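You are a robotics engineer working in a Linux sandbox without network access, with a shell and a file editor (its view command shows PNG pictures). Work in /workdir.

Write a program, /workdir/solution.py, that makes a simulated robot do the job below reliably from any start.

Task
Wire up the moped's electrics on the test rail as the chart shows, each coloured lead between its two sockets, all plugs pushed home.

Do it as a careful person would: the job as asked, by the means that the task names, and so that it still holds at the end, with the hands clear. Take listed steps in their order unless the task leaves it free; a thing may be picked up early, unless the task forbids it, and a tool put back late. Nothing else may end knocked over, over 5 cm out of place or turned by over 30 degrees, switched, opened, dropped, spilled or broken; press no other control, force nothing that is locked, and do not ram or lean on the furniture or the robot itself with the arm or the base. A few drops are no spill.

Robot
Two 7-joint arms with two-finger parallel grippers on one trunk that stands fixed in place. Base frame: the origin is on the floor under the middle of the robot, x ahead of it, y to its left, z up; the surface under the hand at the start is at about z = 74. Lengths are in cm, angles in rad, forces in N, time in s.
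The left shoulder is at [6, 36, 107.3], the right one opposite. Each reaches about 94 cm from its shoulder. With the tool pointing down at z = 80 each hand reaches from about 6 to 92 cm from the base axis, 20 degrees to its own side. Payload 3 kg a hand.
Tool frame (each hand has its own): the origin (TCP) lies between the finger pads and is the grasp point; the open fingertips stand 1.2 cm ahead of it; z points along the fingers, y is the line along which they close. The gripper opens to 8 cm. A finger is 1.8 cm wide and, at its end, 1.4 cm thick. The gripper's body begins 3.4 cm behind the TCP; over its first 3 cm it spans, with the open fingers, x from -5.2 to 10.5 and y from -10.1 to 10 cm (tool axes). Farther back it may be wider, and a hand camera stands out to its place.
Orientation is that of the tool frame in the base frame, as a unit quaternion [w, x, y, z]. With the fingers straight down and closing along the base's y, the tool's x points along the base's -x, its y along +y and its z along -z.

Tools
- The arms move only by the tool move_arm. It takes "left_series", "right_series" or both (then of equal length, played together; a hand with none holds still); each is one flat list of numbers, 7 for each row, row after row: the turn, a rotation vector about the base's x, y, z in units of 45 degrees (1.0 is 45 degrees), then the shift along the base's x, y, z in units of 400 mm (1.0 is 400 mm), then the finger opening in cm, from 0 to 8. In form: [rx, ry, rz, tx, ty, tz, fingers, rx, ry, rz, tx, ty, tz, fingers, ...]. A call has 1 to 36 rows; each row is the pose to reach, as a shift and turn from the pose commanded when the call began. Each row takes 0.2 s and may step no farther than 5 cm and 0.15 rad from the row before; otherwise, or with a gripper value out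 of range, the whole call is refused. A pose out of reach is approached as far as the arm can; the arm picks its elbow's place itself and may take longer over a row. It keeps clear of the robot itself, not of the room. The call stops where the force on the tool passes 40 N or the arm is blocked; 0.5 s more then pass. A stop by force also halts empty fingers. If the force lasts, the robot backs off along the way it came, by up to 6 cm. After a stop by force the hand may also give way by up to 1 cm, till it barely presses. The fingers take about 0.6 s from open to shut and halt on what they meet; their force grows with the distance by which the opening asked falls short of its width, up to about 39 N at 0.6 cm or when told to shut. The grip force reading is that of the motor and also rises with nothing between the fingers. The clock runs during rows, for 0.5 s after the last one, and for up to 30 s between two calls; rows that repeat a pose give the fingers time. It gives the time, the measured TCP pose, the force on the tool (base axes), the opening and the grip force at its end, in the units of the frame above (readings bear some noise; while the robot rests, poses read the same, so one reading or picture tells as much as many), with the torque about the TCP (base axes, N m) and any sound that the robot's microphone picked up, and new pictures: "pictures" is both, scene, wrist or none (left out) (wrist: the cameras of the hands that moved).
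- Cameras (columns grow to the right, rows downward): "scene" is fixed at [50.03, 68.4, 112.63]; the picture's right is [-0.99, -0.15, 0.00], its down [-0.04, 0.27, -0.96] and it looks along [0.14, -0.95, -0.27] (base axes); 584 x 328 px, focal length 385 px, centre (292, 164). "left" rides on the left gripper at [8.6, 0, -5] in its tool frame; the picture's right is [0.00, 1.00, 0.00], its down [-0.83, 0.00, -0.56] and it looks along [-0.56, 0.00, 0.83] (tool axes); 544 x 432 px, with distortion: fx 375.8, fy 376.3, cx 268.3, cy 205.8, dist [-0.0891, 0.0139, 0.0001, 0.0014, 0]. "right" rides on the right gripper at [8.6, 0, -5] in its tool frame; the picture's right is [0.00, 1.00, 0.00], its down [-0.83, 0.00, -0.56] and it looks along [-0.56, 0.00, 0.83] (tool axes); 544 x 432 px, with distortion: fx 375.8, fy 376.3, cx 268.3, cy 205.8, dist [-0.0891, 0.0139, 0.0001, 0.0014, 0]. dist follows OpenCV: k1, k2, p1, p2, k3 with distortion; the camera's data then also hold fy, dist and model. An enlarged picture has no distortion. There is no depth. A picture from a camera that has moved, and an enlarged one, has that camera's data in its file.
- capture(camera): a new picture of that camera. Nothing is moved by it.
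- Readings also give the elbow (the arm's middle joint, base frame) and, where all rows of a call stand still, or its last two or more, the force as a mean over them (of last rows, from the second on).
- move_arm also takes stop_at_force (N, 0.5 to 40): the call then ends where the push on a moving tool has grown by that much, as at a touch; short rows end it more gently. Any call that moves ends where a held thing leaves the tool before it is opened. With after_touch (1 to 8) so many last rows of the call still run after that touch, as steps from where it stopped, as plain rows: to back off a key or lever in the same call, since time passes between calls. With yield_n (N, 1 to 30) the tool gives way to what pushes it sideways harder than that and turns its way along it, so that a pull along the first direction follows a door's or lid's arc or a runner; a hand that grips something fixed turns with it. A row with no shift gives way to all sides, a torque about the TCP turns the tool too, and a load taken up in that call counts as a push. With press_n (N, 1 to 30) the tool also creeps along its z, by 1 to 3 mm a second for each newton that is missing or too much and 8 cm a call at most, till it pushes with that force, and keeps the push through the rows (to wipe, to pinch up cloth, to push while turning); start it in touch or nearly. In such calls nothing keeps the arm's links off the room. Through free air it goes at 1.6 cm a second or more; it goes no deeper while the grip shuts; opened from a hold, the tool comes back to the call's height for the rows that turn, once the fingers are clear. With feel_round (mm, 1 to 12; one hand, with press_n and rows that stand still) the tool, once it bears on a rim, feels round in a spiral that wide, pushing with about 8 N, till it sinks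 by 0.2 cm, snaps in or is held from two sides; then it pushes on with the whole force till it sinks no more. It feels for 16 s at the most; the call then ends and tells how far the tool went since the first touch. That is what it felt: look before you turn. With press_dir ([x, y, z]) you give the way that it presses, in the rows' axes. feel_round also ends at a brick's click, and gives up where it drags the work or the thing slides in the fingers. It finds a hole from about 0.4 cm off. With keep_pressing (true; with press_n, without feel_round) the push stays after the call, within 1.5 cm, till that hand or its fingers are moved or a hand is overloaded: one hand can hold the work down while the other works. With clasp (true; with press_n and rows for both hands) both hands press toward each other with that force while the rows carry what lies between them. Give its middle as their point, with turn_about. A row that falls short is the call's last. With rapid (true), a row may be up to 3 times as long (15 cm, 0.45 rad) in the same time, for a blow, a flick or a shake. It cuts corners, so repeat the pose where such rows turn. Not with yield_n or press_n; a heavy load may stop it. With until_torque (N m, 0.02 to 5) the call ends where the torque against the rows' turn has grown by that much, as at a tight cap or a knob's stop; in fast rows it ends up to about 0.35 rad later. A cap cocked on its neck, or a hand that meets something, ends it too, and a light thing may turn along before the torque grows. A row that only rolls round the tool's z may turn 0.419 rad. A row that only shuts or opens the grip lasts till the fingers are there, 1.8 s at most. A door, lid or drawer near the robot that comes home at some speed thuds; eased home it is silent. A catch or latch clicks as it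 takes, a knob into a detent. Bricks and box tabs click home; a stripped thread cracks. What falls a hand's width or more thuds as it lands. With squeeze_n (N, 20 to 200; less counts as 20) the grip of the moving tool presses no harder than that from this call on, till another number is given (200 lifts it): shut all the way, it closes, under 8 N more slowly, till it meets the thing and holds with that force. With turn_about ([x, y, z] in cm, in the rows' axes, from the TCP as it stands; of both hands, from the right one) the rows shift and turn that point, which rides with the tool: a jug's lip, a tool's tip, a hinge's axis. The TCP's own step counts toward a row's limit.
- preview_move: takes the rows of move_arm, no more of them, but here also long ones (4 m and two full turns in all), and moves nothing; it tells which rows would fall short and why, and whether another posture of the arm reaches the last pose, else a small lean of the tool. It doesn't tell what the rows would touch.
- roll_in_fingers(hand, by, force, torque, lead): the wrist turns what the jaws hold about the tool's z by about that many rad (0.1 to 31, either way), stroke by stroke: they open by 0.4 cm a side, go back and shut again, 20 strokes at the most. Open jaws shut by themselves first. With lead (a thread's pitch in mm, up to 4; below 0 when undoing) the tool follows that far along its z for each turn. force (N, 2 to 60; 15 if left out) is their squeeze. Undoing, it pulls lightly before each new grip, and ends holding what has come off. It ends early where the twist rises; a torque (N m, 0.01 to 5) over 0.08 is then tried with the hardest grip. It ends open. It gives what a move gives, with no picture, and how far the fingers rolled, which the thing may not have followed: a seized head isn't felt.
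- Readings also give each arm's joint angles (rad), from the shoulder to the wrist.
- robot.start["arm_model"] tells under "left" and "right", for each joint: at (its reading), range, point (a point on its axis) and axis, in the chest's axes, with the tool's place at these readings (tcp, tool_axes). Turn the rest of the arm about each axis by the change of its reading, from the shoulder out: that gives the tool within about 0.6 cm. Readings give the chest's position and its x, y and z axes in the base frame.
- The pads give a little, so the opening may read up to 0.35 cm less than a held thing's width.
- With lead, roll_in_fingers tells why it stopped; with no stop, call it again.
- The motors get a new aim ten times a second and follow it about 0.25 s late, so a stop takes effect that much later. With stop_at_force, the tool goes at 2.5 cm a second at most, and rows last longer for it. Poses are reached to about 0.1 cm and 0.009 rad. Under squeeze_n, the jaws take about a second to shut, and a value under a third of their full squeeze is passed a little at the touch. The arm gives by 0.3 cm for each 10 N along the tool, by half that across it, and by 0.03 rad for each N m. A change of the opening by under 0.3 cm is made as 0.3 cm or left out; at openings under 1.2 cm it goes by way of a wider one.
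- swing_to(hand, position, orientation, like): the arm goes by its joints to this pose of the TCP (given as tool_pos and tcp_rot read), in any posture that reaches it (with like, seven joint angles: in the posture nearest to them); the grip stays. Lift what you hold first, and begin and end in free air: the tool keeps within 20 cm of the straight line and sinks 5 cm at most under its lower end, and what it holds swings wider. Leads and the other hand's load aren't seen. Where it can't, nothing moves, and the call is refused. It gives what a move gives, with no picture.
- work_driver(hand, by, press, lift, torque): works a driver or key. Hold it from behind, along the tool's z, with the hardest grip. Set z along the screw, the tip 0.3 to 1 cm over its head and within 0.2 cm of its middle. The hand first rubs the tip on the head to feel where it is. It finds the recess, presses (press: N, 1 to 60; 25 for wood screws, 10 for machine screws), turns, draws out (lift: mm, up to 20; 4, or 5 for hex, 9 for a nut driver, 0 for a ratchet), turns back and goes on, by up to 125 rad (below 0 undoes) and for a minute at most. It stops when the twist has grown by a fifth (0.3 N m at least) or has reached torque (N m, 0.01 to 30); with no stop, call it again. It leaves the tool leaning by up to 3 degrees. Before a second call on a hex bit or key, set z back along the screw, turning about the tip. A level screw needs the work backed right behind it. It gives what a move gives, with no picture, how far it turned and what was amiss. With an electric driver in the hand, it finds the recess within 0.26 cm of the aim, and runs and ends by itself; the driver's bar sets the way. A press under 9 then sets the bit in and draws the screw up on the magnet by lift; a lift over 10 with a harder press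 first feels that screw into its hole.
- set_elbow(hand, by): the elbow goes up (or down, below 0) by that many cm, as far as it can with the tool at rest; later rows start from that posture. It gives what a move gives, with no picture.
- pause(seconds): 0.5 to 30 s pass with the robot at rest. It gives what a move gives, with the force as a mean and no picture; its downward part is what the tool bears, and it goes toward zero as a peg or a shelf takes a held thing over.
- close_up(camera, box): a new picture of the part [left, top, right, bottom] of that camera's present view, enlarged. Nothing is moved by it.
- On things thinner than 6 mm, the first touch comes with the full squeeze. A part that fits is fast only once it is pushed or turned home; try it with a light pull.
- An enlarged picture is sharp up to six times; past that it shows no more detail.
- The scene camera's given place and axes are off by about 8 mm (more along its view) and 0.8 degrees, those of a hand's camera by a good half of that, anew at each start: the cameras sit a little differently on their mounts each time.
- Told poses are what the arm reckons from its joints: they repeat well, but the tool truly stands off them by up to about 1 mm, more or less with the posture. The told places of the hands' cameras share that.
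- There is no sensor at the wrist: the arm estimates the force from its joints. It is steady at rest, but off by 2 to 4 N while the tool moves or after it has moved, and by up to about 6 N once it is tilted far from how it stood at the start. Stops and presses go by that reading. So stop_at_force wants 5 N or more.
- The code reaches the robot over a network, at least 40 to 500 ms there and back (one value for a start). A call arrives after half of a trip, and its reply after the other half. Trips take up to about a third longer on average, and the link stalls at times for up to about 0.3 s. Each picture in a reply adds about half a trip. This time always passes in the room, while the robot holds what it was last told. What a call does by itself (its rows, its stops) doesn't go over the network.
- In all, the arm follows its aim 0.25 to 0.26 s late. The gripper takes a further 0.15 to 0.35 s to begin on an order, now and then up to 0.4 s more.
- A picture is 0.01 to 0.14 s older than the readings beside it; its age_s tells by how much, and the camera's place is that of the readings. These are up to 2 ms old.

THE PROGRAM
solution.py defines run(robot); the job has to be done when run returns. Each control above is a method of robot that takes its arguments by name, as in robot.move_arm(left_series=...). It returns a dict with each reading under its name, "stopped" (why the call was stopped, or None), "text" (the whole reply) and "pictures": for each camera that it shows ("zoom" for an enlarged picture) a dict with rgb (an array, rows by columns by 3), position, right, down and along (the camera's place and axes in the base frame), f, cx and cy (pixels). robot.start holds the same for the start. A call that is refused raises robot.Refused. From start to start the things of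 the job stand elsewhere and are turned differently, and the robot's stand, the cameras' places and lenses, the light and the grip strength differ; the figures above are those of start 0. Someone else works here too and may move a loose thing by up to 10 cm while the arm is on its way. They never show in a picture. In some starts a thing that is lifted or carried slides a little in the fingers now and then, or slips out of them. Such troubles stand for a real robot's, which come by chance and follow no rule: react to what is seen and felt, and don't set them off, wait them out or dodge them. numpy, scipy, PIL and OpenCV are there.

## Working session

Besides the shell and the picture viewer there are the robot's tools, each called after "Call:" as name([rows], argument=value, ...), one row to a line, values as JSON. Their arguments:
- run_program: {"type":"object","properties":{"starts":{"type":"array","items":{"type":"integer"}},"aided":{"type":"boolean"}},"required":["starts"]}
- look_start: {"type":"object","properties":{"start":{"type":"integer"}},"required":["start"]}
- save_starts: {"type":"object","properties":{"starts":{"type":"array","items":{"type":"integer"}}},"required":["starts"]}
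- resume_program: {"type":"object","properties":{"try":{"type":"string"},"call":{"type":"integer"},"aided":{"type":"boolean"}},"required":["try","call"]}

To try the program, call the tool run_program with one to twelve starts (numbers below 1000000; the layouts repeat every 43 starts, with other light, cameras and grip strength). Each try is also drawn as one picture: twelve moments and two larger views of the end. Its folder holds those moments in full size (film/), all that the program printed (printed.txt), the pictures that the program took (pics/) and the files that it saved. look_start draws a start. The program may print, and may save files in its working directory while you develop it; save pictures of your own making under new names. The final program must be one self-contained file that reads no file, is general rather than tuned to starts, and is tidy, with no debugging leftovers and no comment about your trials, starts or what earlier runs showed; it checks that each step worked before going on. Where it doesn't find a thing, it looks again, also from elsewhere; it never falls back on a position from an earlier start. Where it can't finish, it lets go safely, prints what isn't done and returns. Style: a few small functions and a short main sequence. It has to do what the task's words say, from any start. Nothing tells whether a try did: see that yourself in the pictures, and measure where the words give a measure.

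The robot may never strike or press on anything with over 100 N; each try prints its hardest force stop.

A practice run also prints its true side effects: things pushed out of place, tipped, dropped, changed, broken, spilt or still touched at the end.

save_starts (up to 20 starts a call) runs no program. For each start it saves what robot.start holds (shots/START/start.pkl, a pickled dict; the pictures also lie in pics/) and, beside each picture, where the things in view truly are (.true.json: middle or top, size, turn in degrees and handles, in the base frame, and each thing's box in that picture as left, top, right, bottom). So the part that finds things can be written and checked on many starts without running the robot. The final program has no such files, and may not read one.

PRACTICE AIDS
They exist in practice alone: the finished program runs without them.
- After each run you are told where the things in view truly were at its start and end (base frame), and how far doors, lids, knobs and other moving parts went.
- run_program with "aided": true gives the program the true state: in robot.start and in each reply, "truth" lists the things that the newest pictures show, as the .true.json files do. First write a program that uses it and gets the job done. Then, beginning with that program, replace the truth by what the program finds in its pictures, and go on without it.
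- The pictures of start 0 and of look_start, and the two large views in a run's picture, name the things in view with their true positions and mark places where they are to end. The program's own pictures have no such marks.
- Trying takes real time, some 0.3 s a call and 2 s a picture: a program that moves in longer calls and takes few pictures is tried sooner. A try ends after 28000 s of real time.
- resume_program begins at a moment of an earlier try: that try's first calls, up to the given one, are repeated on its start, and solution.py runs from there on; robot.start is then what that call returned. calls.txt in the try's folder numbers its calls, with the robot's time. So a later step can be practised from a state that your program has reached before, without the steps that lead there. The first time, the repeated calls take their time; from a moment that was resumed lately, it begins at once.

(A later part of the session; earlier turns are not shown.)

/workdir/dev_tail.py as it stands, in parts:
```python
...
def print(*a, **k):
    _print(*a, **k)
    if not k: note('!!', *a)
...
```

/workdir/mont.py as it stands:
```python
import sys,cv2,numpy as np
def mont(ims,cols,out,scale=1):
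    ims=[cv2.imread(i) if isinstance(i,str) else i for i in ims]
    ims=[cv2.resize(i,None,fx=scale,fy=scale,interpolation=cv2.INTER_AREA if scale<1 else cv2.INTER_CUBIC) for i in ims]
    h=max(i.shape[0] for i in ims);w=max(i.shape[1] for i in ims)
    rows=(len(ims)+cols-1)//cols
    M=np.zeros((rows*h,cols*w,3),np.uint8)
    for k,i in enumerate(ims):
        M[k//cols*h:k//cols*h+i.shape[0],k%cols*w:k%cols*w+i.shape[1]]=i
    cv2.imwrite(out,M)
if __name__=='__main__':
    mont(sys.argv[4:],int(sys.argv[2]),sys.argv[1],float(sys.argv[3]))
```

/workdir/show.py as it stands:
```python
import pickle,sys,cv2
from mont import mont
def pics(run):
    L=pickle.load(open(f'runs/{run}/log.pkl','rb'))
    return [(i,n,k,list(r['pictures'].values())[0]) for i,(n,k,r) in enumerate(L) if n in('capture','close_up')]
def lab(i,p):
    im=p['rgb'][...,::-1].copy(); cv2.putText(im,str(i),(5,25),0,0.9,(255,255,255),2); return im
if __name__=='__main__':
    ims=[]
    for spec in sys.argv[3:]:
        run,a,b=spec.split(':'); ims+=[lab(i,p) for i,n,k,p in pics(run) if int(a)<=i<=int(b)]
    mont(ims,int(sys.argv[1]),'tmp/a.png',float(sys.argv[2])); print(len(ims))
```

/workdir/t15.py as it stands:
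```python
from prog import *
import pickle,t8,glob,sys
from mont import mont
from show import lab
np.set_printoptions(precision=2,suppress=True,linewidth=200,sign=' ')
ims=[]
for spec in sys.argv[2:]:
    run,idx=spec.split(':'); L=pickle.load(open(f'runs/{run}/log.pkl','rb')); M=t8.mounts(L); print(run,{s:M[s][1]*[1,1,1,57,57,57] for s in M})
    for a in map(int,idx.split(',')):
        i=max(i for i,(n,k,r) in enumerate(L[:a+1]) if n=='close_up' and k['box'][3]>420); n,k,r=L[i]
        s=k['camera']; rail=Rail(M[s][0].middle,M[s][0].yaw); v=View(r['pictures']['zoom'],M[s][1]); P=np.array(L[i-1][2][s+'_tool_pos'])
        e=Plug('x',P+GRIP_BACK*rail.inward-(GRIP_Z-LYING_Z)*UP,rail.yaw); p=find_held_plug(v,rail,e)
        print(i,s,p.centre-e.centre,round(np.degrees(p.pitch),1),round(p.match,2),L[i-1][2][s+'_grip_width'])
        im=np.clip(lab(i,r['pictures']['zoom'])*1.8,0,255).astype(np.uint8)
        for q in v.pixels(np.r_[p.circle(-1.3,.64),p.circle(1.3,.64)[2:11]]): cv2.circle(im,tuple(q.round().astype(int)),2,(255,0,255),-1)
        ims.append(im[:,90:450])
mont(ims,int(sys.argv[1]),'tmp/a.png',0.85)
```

Call:
run_program(starts=[18,19,21,22,23,24,25,27,28,29,30,31])

```text
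start 18: the program ran to its end; ended at 698 s after 456 calls; force stops 1, the hardest at 40 N; side effects: none; picture: runs/020_start18/film.png
truly, at the start (base frame, cm): blue lead middle [54.2, 27.9, 74.3]; blue plug middle [65.3, 28.1, 74.6], turned -101.0 degrees; blue plug middle [64.3, 23.4, 74.6], turned -101.0 degrees; yellow lead middle [56.4, -7.8, 74.3]; yellow plug middle [65.6, -1.7, 74.6], turned -69.0 degrees; yellow plug middle [67.3, -6.2, 74.6], turned -73.0 degrees; green lead middle [54.0, 19.4, 74.3]; green plug middle [64.5, 16.0, 74.6], turned -120.0 degrees; green plug middle [62.1, 11.9, 74.6], turned -120.0 degrees; white lead middle [60.8, -14.0, 74.4]; white plug middle [72.0, -14.6, 74.6], turned -105.0 degrees; white plug middle [70.5, -19.2, 74.6], turned -106.0 degrees; red lead middle [60.4, 3.6, 74.3]; red plug middle [70.9, 7.0, 74.6], turned -85.0 degrees; red plug middle [71.4, 2.2, 74.6], turned -85.0 degrees; new bush middle [54.5, 53.0, 75.2], turned -90.0 degrees
truly, at the end (base frame, cm): blue lead middle [62.9, 25.5, 76.1]; blue plug middle [73.4, 28.4, 78.0], turned -90.0 degrees; blue plug middle [73.4, 23.2, 78.0], turned -90.0 degrees; yellow lead middle [63.1, 13.2, 76.1]; yellow plug middle [73.4, 18.0, 78.0], turned -90.0 degrees; yellow plug middle [73.4, 7.6, 78.0], turned -90.0 degrees; green lead middle [63.0, 7.5, 76.0]; green plug middle [73.4, 12.8, 78.0], turned -90.0 degrees; green plug middle [73.4, 2.4, 78.0], turned -90.0 degrees; white lead middle [63.1, -7.3, 76.0]; white plug middle [73.4, -2.8, 78.0], turned -90.0 degrees; white plug middle [73.4, -13.2, 78.0], turned -90.0 degrees; red lead middle [63.1, -13.9, 76.1]; red plug middle [73.4, -8.0, 78.0], turned -90.0 degrees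; red plug middle [73.4, -18.4, 78.0], turned -90.0 degrees; new bush middle [54.5, 53.0, 75.2], turned -90.0 degrees
All ten plugs are home.

start 19: the program ran to its end; ended at 739 s after 465 calls; force stops 0; side effects: none; picture: runs/020_start19/film.png
truly, at the start (base frame, cm): blue lead middle [58.1, 12.6, 74.3]; blue plug middle [68.8, 15.4, 74.6], turned -88.0 degrees; blue plug middle [69.0, 10.6, 74.6], turned -88.0 degrees; yellow lead middle [61.2, -23.2, 74.5]; yellow plug middle [71.0, -18.1, 74.6], turned -74.0 degrees; yellow plug middle [72.1, -22.6, 74.6], turned -76.0 degrees; green lead middle [57.5, 3.7, 74.3]; green plug middle [68.5, 2.6, 74.6], turned -108.0 degrees; green plug middle [67.0, -1.9, 74.6], turned -108.0 degrees; white lead middle [56.4, -30.1, 74.4]; white plug middle [67.0, -31.7, 74.6], turned -112.0 degrees; white plug middle [65.9, -36.1, 74.6], turned -111.0 degrees; red lead middle [54.4, -11.9, 74.3]; red plug middle [65.0, -8.7, 74.6], turned -86.0 degrees; red plug middle [65.3, -13.5, 74.6], turned -86.0 degrees
truly, at the end (base frame, cm): blue lead middle [62.9, 10.5, 76.1]; blue plug middle [73.4, 13.4, 78.0], turned -90.0 degrees; blue plug middle [73.4, 8.2, 78.0], turned -90.0 degrees; yellow lead middle [63.4, -2.7, 75.7]; yellow plug middle [73.4, 3.0, 78.0], turned -90.0 degrees; yellow plug middle [73.4, -7.4, 78.0], turned -90.0 degrees; green lead middle [63.0, -7.8, 76.0]; green plug middle [73.4, -2.2, 78.0], turned -90.0 degrees; green plug middle [73.4, -12.6, 78.0], turned -90.0 degrees; white lead middle [63.2, -22.8, 75.9]; white plug middle [73.4, -17.8, 78.0], turned -90.0 degrees; white plug middle [73.4, -28.2, 77.9], turned -90.0 degrees; red lead middle [63.2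, -29.3, 76.1]; red plug middle [73.4, -23.0, 78.0], turned -90.0 degrees; red plug middle [73.4, -33.4, 78.0], turned -90.0 degrees; new bush middle [54.5, 44.0, 75.2], turned -90.0 degrees
Setback: the red plug sits badly in the fingers
All ten plugs are home.

start 21: the program ran to its end; ended at 682 s after 412 calls; force stops 1, the hardest at 40 N; side effects: none; picture: runs/020_start21/film.png
truly, at the start (base frame, cm): blue lead middle [57.8, 30.0, 74.3]; blue plug middle [66.1, 37.2, 74.6], turned -62.0 degrees; blue plug middle [68.4, 33.0, 74.6], turned -62.0 degrees; yellow lead middle [55.0, 0.8, 74.4]; yellow plug middle [66.1, 0.7, 74.6], turned -101.0 degrees; yellow plug middle [64.9, -4.0, 74.6], turned -103.0 degrees; green lead middle [51.3, 20.9, 74.3]; green plug middle [62.3, 21.6, 74.6], turned -99.0 degrees; green plug middle [61.6, 16.9, 74.6], turned -99.0 degrees; white lead middle [57.1, -10.6, 74.3]; white plug middle [68.1, -9.1, 74.6], turned -95.0 degrees; white plug middle [67.7, -13.8, 74.6], turned -95.0 degrees; red lead middle [60.8, 5.6, 74.3]; red plug middle [68.5, 13.4, 74.6], turned -58.0 degrees; red plug middle [71.1, 9.4, 74.6], turned -57.0 degrees
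truly, at the end (base frame, cm): blue lead middle [62.9, 30.5, 76.1]; blue plug middle [73.4, 33.4, 78.0], turned -90.0 degrees; blue plug middle [73.4, 28.2, 78.0], turned -90.0 degrees; yellow lead middle [63.1, 18.5, 76.1]; yellow plug middle [73.4, 23.0, 78.0], turned -90.0 degrees; yellow plug middle [73.4, 12.6, 78.0], turned -90.0 degrees; green lead middle [63.0, 12.5, 76.0]; green plug middle [73.4, 17.8, 78.0], turned -90.0 degrees; green plug middle [73.4, 7.4, 78.0], turned -90.0 degrees; white lead middle [63.0, -2.9, 76.0]; white plug middle [73.4, 2.2, 78.0], turned -90.0 degrees; white plug middle [73.4, -8.2, 78.0], turned -90.0 degrees; red lead middle [63.1, -8.9, 76.1]; red plug middle [73.4, -3.0, 78.0], turned -90.0 degrees; red plug middle [73.5, -13.4, 78.0], turned -90.0 degrees; new bush middle [54.5, 58.0, 75.2], turned -90.0 degrees
All ten plugs are home.

start 22: the program ran to its end; ended at 813 s after 440 calls; force stops 0; side effects: none; picture: runs/020_start22/film.png
truly, at the start (base frame, cm): blue lead middle [47.0, 7.6, 74.3]; blue plug middle [57.7, 10.3, 74.6], turned -88.0 degrees; blue plug middle [57.9, 5.5, 74.7], turned -88.0 degrees; yellow lead middle [59.0, -17.4, 74.3]; yellow plug middle [69.4, -13.8, 74.6], turned -83.0 degrees; yellow plug middle [69.9, -18.5, 74.6], turned -83.0 degrees; green lead middle [56.5, 4.6, 74.3]; green plug middle [65.8, 6.9, 74.6], turned -80.0 degrees; green plug middle [66.6, 2.2, 74.6], turned -80.0 degrees; white lead middle [48.5, -22.3, 74.3]; white plug middle [59.6, -21.8, 74.7], turned -101.0 degrees; white plug middle [58.7, -26.6, 74.6], turned -100.0 degrees; red lead middle [57.8, -8.7, 74.3]; red plug middle [68.1, -4.6, 74.6], turned -81.0 degrees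; red plug middle [68.8, -9.4, 74.6], turned -81.0 degrees; new bush middle [60.5, 43.0, 75.2], turned -90.0 degrees
truly, at the end (base frame, cm): blue lead middle [63.0, 16.4, 76.1]; blue plug middle [73.4, 18.4, 78.0], turned -90.0 degrees; blue plug middle [73.4, 13.2, 78.0], turned -90.0 degrees; yellow lead middle [63.1, 2.9, 76.1]; yellow plug middle [73.4, 8.0, 78.0], turned -90.0 degrees; yellow plug middle [73.4, -2.4, 78.0], turned -90.0 degrees; green lead middle [64.0, -1.1, 75.9]; green plug middle [73.4, 2.8, 78.0], turned -90.0 degrees; green plug middle [73.4, -7.6, 78.0], turned -90.0 degrees; white lead middle [63.1, -17.7, 76.0]; white plug middle [73.4, -12.8, 78.0], turned -90.0 degrees; white plug middle [73.4, -23.2, 78.0], turned -90.0 degrees; red lead middle [63.1, -23.9, 76.1]; red plug middle [73.4, -18.0, 78.0], turned -90.0 degrees; red plug middle [73.4, -28.4, 78.0], turned -90.0 degrees; new bush middle [54.5, 43.0, 75.2], turned -90.0 degrees
All ten plugs are home.

start 23: the program ran to its end; ended at 866 s after 506 calls; force stops 0; side effects: none; picture: runs/020_start23/film.png
truly, at the start (base frame, cm): blue lead middle [58.9, 7.1, 74.3]; blue plug middle [68.6, 12.4, 74.6], turned -74.0 degrees; blue plug middle [69.9, 7.8, 74.6], turned -74.0 degrees; yellow lead middle [64.7, -23.2, 74.4]; yellow plug middle [75.7, -19.1, 74.7], turned -78.0 degrees; yellow plug middle [74.8, -23.5, 74.7], turned -79.0 degrees; green lead middle [59.9, -0.2, 74.3]; green plug middle [70.2, 3.9, 74.6], turned -81.0 degrees; green plug middle [70.9, -0.8, 74.6], turned -81.0 degrees; white lead middle [64.6, -30.1, 74.4]; white plug middle [75.6, -30.3, 74.6], turned -103.0 degrees; white plug middle [74.6, -35.0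, 74.6], turned -105.0 degrees; red lead middle [65.2, -15.4, 74.3]; red plug middle [74.5, -9.4, 74.6], turned -70.0 degrees; red plug middle [76.1, -14.0, 74.6], turned -70.0 degrees; new bush middle [59.5, 38.0, 75.2], turned -90.0 degrees
truly, at the end (base frame, cm): blue lead middle [68.0, 11.7, 76.1]; blue plug middle [78.4, 13.4, 78.0], turned -90.0 degrees; blue plug middle [78.4, 8.2, 78.0], turned -90.0 degrees; yellow lead middle [68.1, -2.3, 76.0]; yellow plug middle [78.4, 3.0, 78.0], turned -90.0 degrees; yellow plug middle [78.4, -7.4, 78.0], turned -90.0 degrees; green lead middle [68.0, -7.5, 76.1]; green plug middle [78.4, -2.2, 78.0], turned -90.0 degrees; green plug middle [78.4, -12.6, 78.0], turned -90.0 degrees; white lead middle [68.1, -22.6, 75.9]; white plug middle [78.4, -17.8, 78.0], turned -90.0 degrees; white plug middle [78.4, -28.2, 78.0], turned -90.0 degrees; red lead middle [68.1, -28.9, 76.0]; red plug middle [78.4, -23.0, 78.0], turned -90.0 degrees; red plug middle [78.4, -33.4, 78.0], turned -90.0 degrees; new bush middle [59.5, 44.0, 75.2], turned -90.0 degrees
Setback: the right hand did not get to its place (it fell short)
All ten plugs are home.

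start 24: the program ran to its end; ended at 2384 s after 1383 calls; force stops 4, the hardest at 48 N; side effects: none; picture: runs/020_start24/film.png
truly, at the start (base frame, cm): blue lead middle [56.3, 9.0, 74.3]; blue plug middle [66.5, 13.2, 74.6], turned -80.0 degrees; blue plug middle [67.3, 8.4, 74.6], turned -80.0 degrees; yellow lead middle [57.2, -21.3, 74.3]; yellow plug middle [67.5, -17.2, 74.6], turned -81.0 degrees; yellow plug middle [68.2, -21.9, 74.6], turned -81.0 degrees; green lead middle [60.2, 0.5, 74.3]; green plug middle [71.0, 3.2, 74.6], turned -89.0 degrees; green plug middle [71.1, -1.6, 74.6], turned -89.0 degrees; white lead middle [61.6, -36.6, 74.3]; white plug middle [71.7, -32.0, 74.6], turned -78.0 degrees; white plug middle [72.6, -36.7, 74.6], turned -78.0 degrees; red lead middle [62.7, -14.4, 74.3]; red plug middle [72.9, -10.9, 74.6], turned -79.0 degrees; red plug middle [73.8, -15.7, 74.6], turned -79.0 degrees; new bush middle [59.5, 38.0, 75.2], turned -90.0 degrees
truly, at the end (base frame, cm): blue lead middle [67.9, 11.6, 76.1]; blue plug middle [78.3, 13.4, 78.0], turned -90.0 degrees; blue plug middle [78.4, 8.2, 78.0], turned -90.0 degrees; yellow lead middle [63.5, -6.1, 75.3]; yellow plug middle [66.2, 3.2, 74.7], turned -69.0 degrees; yellow plug middle [78.4, -7.4, 78.0], turned -90.0 degrees; green lead middle [68.0, -7.6, 76.1]; green plug middle [78.4, -2.2, 78.0], turned -89.0 degrees; green plug middle [78.4, -12.6, 78.0], turned -90.0 degrees; white lead middle [68.0, -22.8, 76.1]; white plug middle [78.5, -17.8, 78.0], turned -90.0 degrees; white plug middle [78.4, -28.2, 78.0], turned -90.0 degrees; red lead middle [68.1, -28.1, 76.1]; red plug middle [78.4, -23.0, 78.0], turned -90.0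 degrees; red plug middle [78.5, -33.4, 78.0], turned -90.0 degrees; new bush middle [59.5, 44.0, 75.2], turned -90.0 degrees
s line, as far along as the tool got)
Setback: the fingers shut to 0.00 cm, which is not what they came for
Setback: the fingers shut to 0.00 cm, which is not what they came for
Setback: the left hand did not get to its place (stopped in row 2 (left hand): the force on the tool changed by as much as was asked; the commanded pose now lies on the row's line, as far along as the tool got)
Setback: the fingers shut to 0.00 cm, which is not what they came for
Setback: the fingers shut to 0.00 cm, which is not what they came for
Setback: the fingers shut to 0.00 cm, which is not what they came for
Setback: the fingers shut to 0.00 cm, which is not what they came for
Setback: the fingers shut to 0.00 cm, which is not what they came for
Setback: the fingers shut to 0.00 cm, which is not what they came for
Setback: the fingers shut to 0.00 cm, which is not what they came for
Setback: the fingers shut to 0.00 cm, which is not what they came for
Setback: the fingers shut to 0.00 cm, which is not what they came for
Setback: the fingers shut to 0.00 cm, which is not what they came for
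Setback: the fingers shut to 0.00 cm, which is not what they came for
Setback: the right hand did not get to its place (stopped in row 1 (right hand): the force on the tool changed by as much as was asked; the commanded pose now lies on the row's line, as far along as the tool got)
Setback: the fingers shut to 0.00 cm, which is not what they came for
Setback: the fingers shut to 0.00 cm, which is not what they came for
Setback: the fingers shut to 0.00 cm, which is not what they came for
Setback: the fingers shut to 0.00 cm, which is not what they came for
Setback: the fingers shut to 0.00 cm, which is not what they came for
Setback: the fingers shut to 0.00 cm, which is not what they came for
Setback: the fingers shut to 0.00 cm, which is not what they came for
Setback: the fingers shut to 0.00 cm, which is not what they came for
Setback: the fingers shut to 0.00 cm, which is not what they came for
Setback: the fingers shut to 0.00 cm, which is not what they came for
Setback: the right hand did not get to its place (stopped in row 1 (right hand): the force on the tool changed by as much as was asked; the commanded pose now lies on the row's line, as far along as the tool got)
Setback: the fingers shut to 0.00 cm, which is not what they came for
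Setback: the yellow plug sits badly in the fingers
Setback: the yellow plug is not in POWER
Not done: no plug was seen home in POWER, HORN, FEED

start 25: the program ran to its end; ended at 944 s after 548 calls; force stops 0; side effects: none; picture: runs/020_start25/film.png
truly, at the start (base frame, cm): blue lead middle [59.2, 13.9, 74.3]; blue plug middle [70.2, 13.3, 74.6], turned -105.0 degrees; blue plug middle [69.0, 8.7, 74.6], turned -105.0 degrees; yellow lead middle [52.1, -13.4, 74.4]; yellow plug middle [63.0, -10.7, 74.6], turned -89.0 degrees; yellow plug middle [62.8, -15.6, 74.7], turned -87.0 degrees; green lead middle [50.8, -0.7, 74.3]; green plug middle [61.8, 0.5, 74.6], turned -97.0 degrees; green plug middle [61.2, -4.2, 74.6], turned -96.0 degrees; white lead middle [46.2, -23.1, 74.3]; white plug middle [57.0, -20.6, 74.6], turned -89.0 degrees; white plug middle [57.0, -25.4, 74.6], turned -89.0 degrees; red lead middle [61.3, -15.4, 74.3]; red plug middle [71.9, -12.4, 74.6], turned -87.0 degrees; red plug middle [72.2, -17.2, 74.6], turned -87.0 degrees; new bush middle [54.5, 38.0, 75.2], turned -90.0 degrees
truly, at the end (base frame, cm): blue lead middle [62.9, 10.5, 76.1]; blue plug middle [73.4, 13.4, 78.0], turned -90.0 degrees; blue plug middle [73.4, 8.2, 78.0], turned -90.0 degrees; yellow lead middle [63.1, -1.5, 76.0]; yellow plug middle [73.4, 3.0, 78.0], turned -90.0 degrees; yellow plug middle [73.4, -7.4, 78.0], turned -90.0 degrees; green lead middle [63.0, -7.4, 76.0]; green plug middle [73.4, -2.2, 78.0], turned -90.0 degrees; green plug middle [73.5, -12.6, 78.0], turned -90.0 degrees; white lead middle [63.2, -22.1, 76.0]; white plug middle [73.5, -17.8, 78.0], turned -90.0 degrees; white plug middle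 [73.5, -28.2, 78.0], turned -90.0 degrees; red lead middle [63.1, -28.8, 76.0]; red plug middle [73.5, -23.0, 78.0], turned -90.0 degrees; red plug middle [73.5, -33.4, 78.0], turned -90.0 degrees; new bush middle [54.5, 44.0, 75.2], turned -90.0 degrees
Setback: the white plug sits badly in the fingers
Setback: the right hand did not get to its place (it fell short)
Setback: the right hand did not get to its place (it fell short)
All ten plugs are home.

start 27: the program ran to its end; ended at 768 s after 464 calls; force stops 1, the hardest at 40 N; side effects: none; picture: runs/020_start27/film.png
truly, at the start (base frame, cm): blue lead middle [58.5, 15.0, 74.3]; blue plug middle [68.5, 19.6, 74.6], turned -81.0 degrees; blue plug middle [69.6, 14.9, 74.6], turned -78.0 degrees; yellow lead middle [57.7, -13.4, 74.3]; yellow plug middle [68.7, -11.2, 74.6], turned -96.0 degrees; yellow plug middle [68.2, -16.0, 74.6], turned -96.0 degrees; green lead middle [56.6, 13.7, 74.5]; green plug middle [66.9, 10.1, 74.7], turned -121.0 degrees; green plug middle [64.7, 6.0, 74.6], turned -123.0 degrees; white lead middle [50.9, -17.4, 74.3]; white plug middle [61.7, -15.1, 74.6], turned -90.0 degrees; white plug middle [61.7, -19.8, 74.6], turned -90.0 degrees; red lead middle [57.7, -2.8, 74.3]; red plug middle [68.7, -1.7, 74.6], turned -97.0 degrees; red plug middle [68.2, -6.4, 74.6], turned -97.0 degrees; wiring chart middle [91.3, -1.9, 95.8], turned -98.0 degrees
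truly, at the end (base frame, cm): blue lead middle [63.0, 14.6, 76.0]; blue plug middle [73.4, 18.4, 78.0], turned -90.0 degrees; blue plug middle [73.4, 13.2, 78.0], turned -90.0 degrees; yellow lead middle [63.1, 2.4, 76.1]; yellow plug middle [73.4, 8.0, 78.0], turned -90.0 degrees; yellow plug middle [73.4, -2.4, 78.0], turned -90.0 degrees; green lead middle [63.0, -2.4, 76.1]; green plug middle [73.4, 2.8, 78.0], turned -90.0 degrees; green plug middle [73.4, -7.6, 78.0], turned -90.0 degrees; white lead middle [63.0, -18.1, 76.0]; white plug middle [73.4, -12.8, 78.0], turned -90.0 degrees; white plug middle [73.4, -23.2, 78.0], turned -90.0 degrees; red lead middle [63.1, -23.7, 76.1]; red plug middle [73.4, -18.0, 78.0], turned -90.0 degrees; red plug middle [73.4, -28.4, 78.0], turned -90.0 degrees; new bush middle [54.5, 43.0, 75.2], turned -90.0 degrees
Setback: the blue plug is not in SPARK
All ten plugs are home.

start 28: the program ran to its end; ended at 975 s after 580 calls; force stops 0; side effects: none; picture: runs/020_start28/film.png
truly, at the start (base frame, cm): blue lead middle [58.5, 30.5, 74.3]; blue plug middle [69.3, 28.0, 74.6], turned -116.0 degrees; blue plug middle [67.2, 23.7, 74.6], turned -116.0 degrees; yellow lead middle [60.0, -8.6, 74.3]; yellow plug middle [71.7, -6.4, 74.6], turned -87.0 degrees; yellow plug middle [69.8, -11.8, 74.6], turned -91.0 degrees; green lead middle [55.8, 13.5, 74.3]; green plug middle [66.8, 14.4, 74.6], turned -98.0 degrees; green plug middle [66.2, 9.7, 74.6], turned -98.0 degrees; white lead middle [60.7, -16.0, 74.3]; white plug middle [71.2, -15.4, 74.6], turned -98.0 degrees; white plug middle [71.4, -19.9, 74.6], turned -100.0 degrees; red lead middle [54.4, 3.3, 74.3]; red plug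 middle [65.4, 4.6, 74.6], turned -96.0 degrees; red plug middle [64.9, -0.2, 74.6], turned -96.0 degrees; wiring chart middle [93.2, 9.2, 95.8], turned -85.0 degrees
truly, at the end (base frame, cm): blue lead middle [62.9, 21.6, 76.0]; blue plug middle [73.4, 23.4, 78.0], turned -90.0 degrees; blue plug middle [73.4, 18.2, 78.0], turned -90.0 degrees; yellow lead middle [63.4, 9.3, 76.2]; yellow plug middle [73.4, 13.0, 78.0], turned -90.0 degrees; yellow plug middle [73.4, 2.6, 78.0], turned -91.0 degrees; green lead middle [63.1, 2.5, 76.0]; green plug middle [73.4, 7.8, 78.0], turned -90.0 degrees; green plug middle [73.4, -2.6, 78.0], turned -90.0 degrees; white lead middle [63.1, -12.5, 76.0]; white plug middle [73.4, -7.8, 78.0], turned -90.0 degrees; white plug middle [73.5, -18.2, 78.0], turned -90.0 degrees; red lead middle [63.1, -18.6, 76.0]; red plug middle [73.4, -13.0, 78.0], turned -90.0 degrees; red plug middle [73.4, -23.4, 78.0], turned -90.0 degrees; new bush middle [54.5, 48.0, 75.2], turned -90.0 degrees
Setback: the blue plug is not in SPARK
Setback: the yellow plug did not go into FEED
All ten plugs are home.

start 29: the program ran to its end; ended at 2322 s after 1423 calls; force stops 1, the hardest at 40 N; side effects: none; picture: runs/020_start29/film.png
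truly, at the start (base frame, cm): blue lead middle [55.1, 20.6, 74.3]; blue plug middle [65.9, 18.4, 74.6], turned -114.0 degrees; blue plug middle [64.0, 14.0, 74.6], turned -114.0 degrees; yellow lead middle [56.3, -11.9, 74.3]; yellow plug middle [67.3, -13.3, 74.6], turned -110.0 degrees; yellow plug middle [65.6, -17.8, 74.6], turned -110.0 degrees; green lead middle [61.3, 0.3, 74.3]; green plug middle [70.4, 6.5, 74.6], turned -68.0 degrees; green plug middle [72.2, 2.1, 74.6], turned -68.0 degrees; white lead middle [61.4, -35.3, 74.3]; white plug middle [70.3, -28.8, 74.6], turned -66.0 degrees; white plug middle [72.2, -33.1, 74.6], turned -66.0 degrees; red lead middle [54.4, -6.8, 74.4]; red plug middle [65.1, -4.1, 74.6], turned -85.0 degrees; red plug middle [65.3, -8.5, 74.6], turned -92.0 degrees; new bush middle [54.5, 43.0, 75.2], turned -90.0 degrees
truly, at the end (base frame, cm): blue lead middle [62.9, 15.5, 76.1]; blue plug middle [73.4, 18.4, 78.0], turned -90.0 degrees; blue plug middle [73.4, 13.2, 78.0], turned -90.0 degrees; yellow lead middle [62.3, 2.5, 76.2]; yellow plug middle [73.4, 8.0, 78.0], turned -90.0 degrees; yellow plug middle [71.7, -4.5, 74.7], turned -85.0 degrees; green lead middle [64.0, -3.0, 76.3]; green plug middle [73.4, 2.8, 78.0], turned 90.0 degrees; green plug middle [73.4, -7.6, 78.0], turned 90.0 degrees; white lead middle [63.1, -17.8, 76.0]; white plug middle [73.4, -12.8, 78.0], turned -90.0 degrees; white plug middle [73.4, -23.2, 78.0], turned -90.0 degrees; red lead middle [63.1, -23.7, 76.1]; red plug middle [73.4, -18.0, 78.0], turned -90.0 degrees; red plug middle [73.4, -28.4, 78.0], turned -90.0 degrees; new bush middle [54.5, 43.0, 75.2], turned -90.0 degrees
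 came for
Setback: the fingers shut to 0.00 cm, which is not what they came for
Setback: the fingers shut to 0.00 cm, which is not what they came for
Setback: the fingers shut to 0.00 cm, which is not what they came for
Setback: the fingers shut to 0.00 cm, which is not what they came for
Setback: the fingers shut to 0.00 cm, which is not what they came for
Setback: the fingers shut to 0.00 cm, which is not what they came for
Setback: the fingers shut to 0.00 cm, which is not what they came for
Setback: the fingers shut to 0.00 cm, which is not what they came for
Setback: the fingers shut to 0.00 cm, which is not what they came for
Setback: the fingers shut to 0.00 cm, which is not what they came for
Setback: the fingers shut to 0.00 cm, which is not what they came for
Setback: the fingers shut to 0.00 cm, which is not what they came for
Setback: the fingers shut to 0.00 cm, which is not what they came for
Setback: the fingers shut to 0.00 cm, which is not what they came for
Setback: the fingers shut to 0.00 cm, which is not what they came for
Setback: the fingers shut to 0.00 cm, which is not what they came for
Setback: the fingers shut to 0.00 cm, which is not what they came for
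Setback: the fingers shut to 0.00 cm, which is not what they came for
Setback: the fingers shut to 0.00 cm, which is not what they came for
Setback: the fingers shut to 0.00 cm, which is not what they came for
Setback: the fingers shut to 0.00 cm, which is not what they came for
Setback: the fingers shut to 0.00 cm, which is not what they came for
Setback: the fingers shut to 0.00 cm, which is not what they came for
Setback: the fingers shut to 0.00 cm, which is not what they came for
Setback: the fingers shut to 0.00 cm, which is not what they came for
Setback: the fingers shut to 0.00 cm, which is not what they came for
Setback: the fingers shut to 0.00 cm, which is not what they came for
Setback: the fingers shut to 0.00 cm, which is not what they came for
Setback: the fingers shut to 0.00 cm, which is not what they came for
Setback: the fingers shut to 0.00 cm, which is not what they came for
Setback: the fingers shut to 0.00 cm, which is not what they came for
Setback: the fingers shut to 0.00 cm, which is not what they came for
Setback: the fingers shut to 0.00 cm, which is not what they came for
Setback: the fingers shut to 0.00 cm, which is not what they came for
Setback: the fingers shut to 0.00 cm, which is not what they came for
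Not done: no plug was seen home in FEED

start 30: the program ran to its end; ended at 867 s after 579 calls; force stops 7, the hardest at 67 N; side effects: none; picture: runs/020_start30/film.png
truly, at the start (base frame, cm): blue lead middle [60.7, 24.2, 74.3]; blue plug middle [71.0, 28.3, 74.6], turned -81.0 degrees; blue plug middle [71.7, 23.5, 74.6], turned -81.0 degrees; yellow lead middle [60.8, -5.0, 74.3]; yellow plug middle [71.6, -7.1, 74.6], turned -113.0 degrees; yellow plug middle [69.7, -11.5, 74.6], turned -113.0 degrees; green lead middle [51.7, 5.2, 74.3]; green plug middle [62.1, 9.1, 74.6], turned -82.0 degrees; green plug middle [62.7, 4.4, 74.6], turned -82.0 degrees; white lead middle [49.3, -13.5, 74.3]; white plug middle [60.1, -11.3, 74.6], turned -91.0 degrees; white plug middle [60.0, -16.1, 74.6], turned -91.0 degrees; red lead middle [61.4, 2.8, 74.4]; red plug middle [72.0, 5.6, 74.6], turned -126.0 degrees; red plug middle [69.2, 1.7, 74.6], turned -126.0 degrees; new bush middle [54.5, 48.0, 75.2], turned -90.0 degrees
truly, at the end (base frame, cm): blue lead middle [63.0, 21.6, 76.0]; blue plug middle [73.4, 23.4, 78.0], turned -90.0 degrees; blue plug middle [73.4, 18.2, 78.0], turned -90.0 degrees; yellow lead middle [63.1, 8.6, 76.1]; yellow plug middle [73.4, 13.0, 78.0], turned -90.0 degrees; yellow plug middle [73.4, 2.6, 78.0], turned -90.0 degrees; green lead middle [63.0, 2.5, 76.0]; green plug middle [73.4, 7.8, 78.0], turned -90.0 degrees; green plug middle [73.4, -2.6, 78.0], turned -90.0 degrees; white lead middle [65.8, -15.4, 78.3]; white plug middle [73.5, -7.8, 78.0], turned -90.0 degrees; white plug middle [73.3, -18.2, 78.0], turned -90.0 degrees; red lead middle [64.2, -21.4, 76.1]; red plug middle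 [73.5, -13.0, 78.0], turned -90.0 degrees; red plug middle [73.5, -23.4, 78.0], turned -90.0 degrees; new bush middle [54.5, 48.0, 75.2], turned -90.0 degrees
Setback: the right hand did not get to its place (stopped in row 5 (right hand): the force on the tool passed its limit at 55 N (the readings are from after the stop); the commanded pose is now the measured one)
Setback: the right hand did not get to its place (stopped in row 3 (right hand): the force on the tool passed its limit at 49 N (the readings are from after the stop); the commanded pose is now the measured one)
Setback: the right hand did not get to its place (stopped in row 3 (right hand): the force on the tool passed its limit at 49 N (the readings are from after the stop); the commanded pose is now the measured one)
Setback: the right hand did not get to its place (stopped in row 2 (right hand): the force on the tool passed its limit at 51 N (the readings are from after the stop); the commanded pose is now the measured one)
Setback: the right hand did not get to its place (stopped in row 3 (right hand): the force on the tool passed its limit at 67 N (the readings are from after the stop); the commanded pose is now the measured one)
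Setback: the right hand did not get to its place (stopped in row 3 (right hand): the force on the tool passed its limit at 62 N (the readings are from after the stop); the commanded pose is now the measured one)
Setback: the right hand did not get to its place (stopped in row 3 (right hand): the force on the tool passed its limit at 48 N (the readings are from after the stop); the commanded pose is now the measured one)
All ten plugs are home.

start 31: the program ran to its end; ended at 675 s after 441 calls; force stops 2, the hardest at 45 N; side effects: none; picture: runs/020_start31/film.png
truly, at the start (base frame, cm): blue lead middle [62.7, 19.5, 74.3]; blue plug middle [71.4, 26.3, 74.6], turned -64.0 degrees; blue plug middle [73.5, 22.0, 74.6], turned -64.0 degrees; yellow lead middle [63.8, -13.1, 74.3]; yellow plug middle [74.6, -10.8, 74.6], turned -91.0 degrees; yellow plug middle [74.5, -15.6, 74.6], turned -90.0 degrees; green lead middle [65.4, 8.6, 74.3]; green plug middle [74.2, 15.2, 74.6], turned -66.0 degrees; green plug middle [76.2, 10.8, 74.6], turned -66.0 degrees; white lead middle [57.5, -27.4, 74.3]; white plug middle [65.9, -20.2, 74.6], turned -62.0 degrees; white plug middle [68.1, -24.4, 74.6], turned -62.0 degrees; red lead middle [61.2, -4.3, 74.3]; red plug middle [70.1, 2.2, 74.6], turned -66.0 degrees; red plug middle [72.0, -2.2, 74.6], turned -66.0 degrees
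truly, at the end (base frame, cm): blue lead middle [67.9, 20.5, 76.1]; blue plug middle [78.4, 23.4, 78.0], turned -90.0 degrees; blue plug middle [78.4, 18.2, 78.0], turned -90.0 degrees; yellow lead middle [68.1, 7.9, 76.1]; yellow plug middle [78.4, 13.0, 78.0], turned -90.0 degrees; yellow plug middle [78.4, 2.6, 78.0], turned -90.0 degrees; green lead middle [68.1, 2.1, 76.0]; green plug middle [78.4, 7.8, 78.0], turned -90.0 degrees; green plug middle [78.4, -2.6, 78.0], turned -90.0 degrees; white lead middle [68.0, -12.8, 76.0]; white plug middle [78.4, -7.8, 78.0], turned -90.0 degrees; white plug middle [78.4, -18.2, 78.0], turned -90.0 degrees; red lead middle [68.1, -18.9, 76.0]; red plug middle [78.4, -13.0, 77.9], turned -90.0 degrees; red plug middle [78.4, -23.4, 78.0], turned -90.0 degrees; new bush middle [59.5, 48.0, 75.2], turned -90.0 degrees
All ten plugs are home.
```

```bash
cd /workdir; python3 sm.py 020 | sed -e 's/the fingers shut to 0.00 cm, which is not what they came for/EMPTY/g' -e 's/did not get to its place/short/g' -e 's/the force on the tool//g' | cut -c1-1150
```

```text
020_start18 |0 R! tow20 |1 G 5@-30 |2 G 3@44 |3 B 1@-11 held(p1.0 m1.00 x0.48 z-0.04) |4 B 0@22 |5 Y! tow20 |6 W 6@-15 unclear tow20 |7 W 6@12 |8 W 8@-94 STOP: passed its limit at 40 N (the  |9 Y 2@29 |10 Y 4@-108 unclear tow7n |11 Y 4@-125 |12 R 9@8 |13 R 7@113 <457 All ten plugs are home.> [457 698s] end cpu 30
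020_start19 |0 R! tow20 |1 G 5@-18 |2 G 3@36 |3 B 1@3 |4 B 0@18 |5 W! tow20 |6 Y 2@20 held(p-2.0 m0.96 x-0.58 z0.15) |7 Y 4@-65 |8 W! tow20 |9 W 6@-5 |10 W 8@-86 noreach SWING held(p-1.0 m0.98 x-0.58 z0.13) |11 R 9@12 noreach SWING held(p-1.0 m1.00 x-0.48 z0.15) |12 R 7@114 held(p11.5 m0.93 x-0.31 z-0.06) <408 the red plug sits badly in the fingers> |13 R 7@56 <466 All ten plugs are home.> [466 739s] end cpu 30
020_start21 |0 B 1@29 |1 B 0@33 |2 Y! tow20 STOP: passed its limit at 40 N (the  |3 R! tow20 |4 G 5@-9 |5 G 3@54 |6 W 6@-4 |7 W 8@-40 |8 Y 2@-45 |9 Y 4@-124 |10 R 9@50 |11 R 7@131 <413 All ten plugs are home.> [413 682s] end cpu 27
020_start22 |0 B 0@2 unclear tow20 |1 B 0@-37 |2 B 1@-102 unclear tow7 |3 B 1@-100 |4 R! tow20 |5 G 5@8 |6 G 3@50 |7 Y 2@7 |8 Y 4@-57 |9 W 6@-10 |10 W 8@-67 |11 R 9@12 noreach SWING |12 R 7@114 <440 All ten plugs are home.> [440 813s] end cpu 29
020_start23 |0 B 0@16 |1 B 1@-28 unclear tow5 |2 B 1@-55 |3 R! tow20 |4 G 5@10 |5 G 3@48 |6 W! tow20 |7 Y 2@12 |8 Y 4@-86 |9 W 6@-13 unclear tow21 |10 W 6@20 noreach SWING <330 the right hand short (it fell short)> |11 W 6@-7 |12 W 8@-100 |13 R 9@31 unclear tow5 |14 R 9@35 |15 R 7@128 <506 All ten plugs are home.> [506 866s] end cpu 34
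020_start24 |0 B 0@10 held(p0.0 m0.98 x-0.75 z0.41) STOP: passed its limit at 48 N (the  |1 B 1@-39 unclear tow5 |2 B 1@-77 held(p0.0 m0.99 x-0.75 z0.43) NOSNAP NOSNAP gap1=0.26 |3 Y! tow20 |4 R! tow20 STOP: passed its limit at 40 N (the  <165 the fingers shut to 1.22 cm, which is not what they came for> |5 R! tow20 STOP: passed its limit at 40 N (the  |6 G 5@2 |7 G 3@44 held(p0.0 m1.00 x-0.57 z0.46) |8 W 6@11 |9 W 8@-46 |10 Y 4@-54 |11 Y 2@113 held(p0.0 m1.00 x-0.56 z0.34) |12 R 9@13 |13 R 7@111 STOP: passed its limit at 40 N (the  gap3=None <447 the green plug is not in HORN> gap4=None <451 the yellow plug is not in FEED> |14 G 3@0 m0.62 unclear tow6 <480 EMPTY> |15 G 3@1 m0.64 unclear tow6 <499 EMPTY> |16 G 3@1 m0.60 unclear tow9 <518 EMPTY> |17 G 3@1 m0.60 unclear tow12n <538 the right hand short (stopped in row 1 (right hand):  change> |18 G 3@2 m0.61 unclear tow6 <557 EMPTY> |19 Y 4@2 m0.65 unclear tow6 <576 EMPTY> |20 Y 4@2 m0.60 unclear tow9n <595 EMPTY> |21 Y noplug tow16 <615 the right hand short (stopped in row 2 (right hand):  change> |22 Y 4@1 m0.61 unclear tow6 <634 EMPTY> |23 Y 4@1 m0.63 unclear tow6n <653 EMPTY> |24 
020_start25 |0 B 1@-15 |1 B 0@1 |2 G! tow20 |3 Y 2@1 unclear tow20 |4 Y 2@-7 |5 Y 4@-85 |6 R! tow20 |7 G 5@-9 |8 G 3@102 |9 W 6@0 gap6=-0.10 |10 W 8@-67 held(p13.5 m0.59 x0.06 z-0.25) <346 the white plug sits badly in the fingers> |11 W 8@-55 noreach SWING <373 the right hand short (it fell short)> |12 W tow5 |13 W 8@-52 |14 R 9@-3 noreach SWING <457 the right hand short (it fell short)> |15 R 9@-14 noreach SWING |16 R 7@105 <547 All ten plugs are home.> [547 944s] end cpu 34
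020_start27 |0 R! tow20 |1 G 5@-33 |2 G 3@45 |3 B 1@13 held(p-6.5 m1.00 x-0.2 z-0.1) NOSNAP held(p-5.0 m1.00 x-0.4 z-0.24) NOSNAP held(p-4.3 m1.00 x-0.59 z-0.3) NOSNAP NOSNAP gap1=None <162 the blue plug is not in SPARK> |4 B 1@17 unclear tow20 |5 B 1@2 |6 B 0@113 |7 Y 2@-6 |8 Y 4@-48 held(p-6.5 m0.97 x-0.2 z0.14) |9 W 8@0 STOP: passed its limit at 40 N (the  |10 W 6@55 |11 R 9@-7 |12 R 7@112 <465 All ten plugs are home.> [465 768s] end cpu 28
020_start28 |0 R! tow20 |1 G 5@-7 |2 G 3@44 |3 B 1@-25 held(p-4.5 m1.00 x0.09 z-0.2) NOSNAP held(p-4.0 m1.00 x-0.1 z-0.19) NOSNAP held(p-4.3 m1.00 x-0.0 z-0.3) NOSNAP NOSNAP gap1=None <160 the blue plug is not in SPARK> |4 B 1@2 unclear tow20 |5 B 0@28 noreach SWING |6 B 1@-100 held(p-4.8 m1.00 x0.09 z-0.11) NOSNAP held(p-3.5 m1.00 x-0.0 z-0.12) NOSNAP held(p-3.7 m1.00 x-0.0 z-0.07) |7 Y 2@4 unclear tow20 |8 W 6@-8 unclear tow20 |9 W 6@32 |10 W 8@-88 held(p-1.7 m0.99 x-0.49 z0.08) |11 Y 2@1 |12 Y 4@-94 held(p0.0 m1.00 x-0.49 z0.32) NOSNAP held(p0.0 m1.00 x-0.49 z0.36) NOSNAP NOSNAP held(p0.0 m1.00 x-0.39 z0.26) NOSNAP <458 the yellow plug did not go into FEED> |13 Y 4@-53 |14 R 9@-1 |15 R 7@112 <580 All ten plugs are home.> [580 975s] end cpu 39
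020_start29 |0 B 1@-23 |1 B 0@19 |2 R! tow20 |3 Y! tow20 |4 G 5@21 unclear tow20 |5 G 5@-28 unclear tow20 |6 G 5@-55 unclear tow6 |7 G 5@-56 unclear tow13 |8 G 5@-14 |9 G 3@133 noreach |10 W 6@24 |11 W 8@-40 unclear tow5 |12 W 8@-70 |13 Y 2@-17 |14 Y 4@-105 held(p-6.7 m1.00 x-0.01 z-0.51) NOSNAP NOSNAP gap4=None <438 the yellow plug is not in FEED> |15 Y 4@3 unclear tow15 <459 EMPTY> |16 Y 4@6 unclear tow15 <478 EMPTY> |17 Y 4@6 unclear tow15 <497 EMPTY> |18 Y 4@4 unclear tow15 <516 EMPTY> |19 R 9@-9 held(p-0.5 m1.00 x-0.1 z-0.31) NOSNAP NOSNAP gap9=0.52 NOSNAP gap9=0.48 NOSNAP NOSNAP held(p-4.5 m1.00 x-0.5 z-0.15) NOSNAP NOSNAP gap9=None <594 the red plug is not in TAIL> |20 R 9@-11 unclear tow20 |21 R 9@-27 |22 R 7@113 NOSNAP NOSNAP gap7=0.20 |23 Y 4@6 unclear tow15 <713 EMPTY> |24 Y 4@4 unclear tow15 <732 EMPTY> |25 Y 4@5 unclear tow15 <751 EMPTY> |26 Y 4@4 unclear tow15 <770 EMPTY> |27 Y 4@5 unclear tow15 <789 EMPTY> |28 Y 4@5 unclear tow15 <809 EMPTY> |29 Y 4@4 unclear tow15 <828 EMPTY> |30 Y 4@5 unclear tow15 <847 EMPTY> |31 Y 4@5 unclear tow15 <866 EMPTY> |32 Y 4@4 unclear tow15 <885 EMPTY> |33 Y 4@6 unclear tow15 <904 EMPTY>
020_start30 |0 B 1@10 unclear tow20 |1 B 0@33 noreach SWING |2 B 1@-100 |3 Y! tow20 |4 W 6@-1 |5 W 8@-57 gap8=-0.10 |6 R 9@-36 |7 R 7@27 unclear tow8 STOP: passed its limit at 55 N (the  <263 the right hand short (stopped in row 5 (right hand):  passed> STOP: passed its limit at 49 N (the  <273 the right hand short (stopped in row 3 (right hand):  passed> STOP: passed its limit at 49 N (the  <283 the right hand short (stopped in row 3 (right hand):  passed> STOP: passed its limit at 51 N (the  <284 the right hand short (stopped in row 2 (right hand):  passed> |8 R 7@41 |9 G 5@8 |10 G 3@51 |11 Y 2@-20 |12 Y 4@-121 gap6=0.20 NOSNAP gap8=0.12 STOP: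 passed its limit at 67 N (the  <474 the right hand short (stopped in row 3 (right hand):  passed> |13 gap8=0.12 STOP: passed its limit at 62 N (the  <508 the right hand short (stopped in row 3 (right hand):  passed> |14 gap8=0.12 STOP: passed its limit at 48 N (the  <542 the right hand short (stopped in row 3 (right hand):  passed> |15 gap8=0.10 <579 All ten plugs are home.> [579 867s] end cpu 32
020_start31 |0 B 1@26 |1 B 0@31 |2 R! tow20 |3 G 5@24 unclear tow20 |4 G 5@16 |5 G 3@116 |6 Y 2@0 |7 Y 4@-47 |8 W 6@28 held(p-0.5 m1.00 x-0.48 z0.1) |9 W 8@-54 STOP: passed its limit at 42 N (the  NOSNAP |10 R 9@25 held(p-2.8 m0.97 x-0.39 z-0.13) NOSNAP STOP: passed its limit at 45 N (the  NOSNAP gap9=0.54 NOSNAP gap9=0.48 held(p0.0 m1.00 x0.1 z0.21) |11 R 7@111 held(p-1.3 m1.00 x-0.58 z0.03) <442 All ten plugs are home.> [442 675s] end cpu 27
```

```bash
cd /workdir && cat > fh.py <<'E'
import sys,re
run,pat=sys.argv[1:3]
print(run+':'+','.join(re.match(r'\[(\d+)',l)[1] for l in open(f'runs/{run}/notes.txt') if 'find_held' in l and re.search(pat,l)))
E
python3 t15.py 6 $(python3 fh.py 020_start27 'p-[4-7]') $(python3 fh.py 020_start28 'p-4|0\.3[26]\]') $(python3 fh.py 020_start29 'p-[4-7]') $(python3 fh.py 020_start24 '0\.(41|46|34)\]') $(python3 fh.py 020_start31 'p-2') | cut -c1-150
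```

```text
020_start27 {'left': array([ 0.06, -0.24,  0.2 ,  0.3 , -0.02,  0.29]), 'right': array([ 0.35, -0.07, -0.34, -0.18,  0.48, -0.47])}
136 left [-0.2  -0.08 -0.1 ] -6.5 1.0 1.18
143 left [-0.4  -0.02 -0.24] -5.0 1.0 1.18
150 left [-0.59 -0.07 -0.3 ] -4.3 1.0 1.18
304 right [-0.2  -0.07  0.14] -6.5 0.97 1.18
020_start28 {'left': array([ 0.24, -0.56,  0.33,  0.05, -0.24,  0.21]), 'right': array([ 0.45, -0.48, -0.4 ,  0.34,  0.01,  0.22])}
134 left [ 0.09  0.04 -0.2 ] -4.5 1.0 1.16
141 left [-0.1   0.   -0.19] -4.0 1.0 1.16
148 left [-0.    0.04 -0.3 ] -4.3 1.0 1.16
241 left [ 0.09  0.06 -0.11] -4.8 1.0 1.18
430 right [-0.49  0.    0.32] 0.0 1.0 1.19
437 right [-0.49 -0.02  0.36] 0.0 1.0 1.18
020_start29 {'left': array([-0.09,  0.11, -0.54, -0.17,  0.14, -0.8 ]), 'right': array([ 0.1 , -0.28,  0.16, -0.07, -0.66, -0.12])}
426 right [-0.01  0.12 -0.51] -6.7 1.0 1.14
582 right [-0.5   0.12 -0.15] -4.5 1.0 1.16
020_start24 {'left': array([ 0.04,  0.55, -1.1 ,  0.17,  0.36, -0.23]), 'right': array([-0.07, -0.03,  0.11, -0.31, -0.53,  0.18])}
50 left [-0.75 -0.09  0.41] 0.0 0.98 1.14
243 left [-0.57 -0.09  0.46] 0.0 1.0 1.2
367 left [-0.56 -0.09  0.34] 0.0 1.0 1.18
020_start31 {'left': array([-0.15, -0.58, -0.41,  0.01,  0.32, -0.44]), 'right': array([-0.1 ,  0.17, -0.5 , -0.35,  0.15,  0.18])}
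345 right [-0.39  0.12 -0.13] -2.8 0.97 1.14
```

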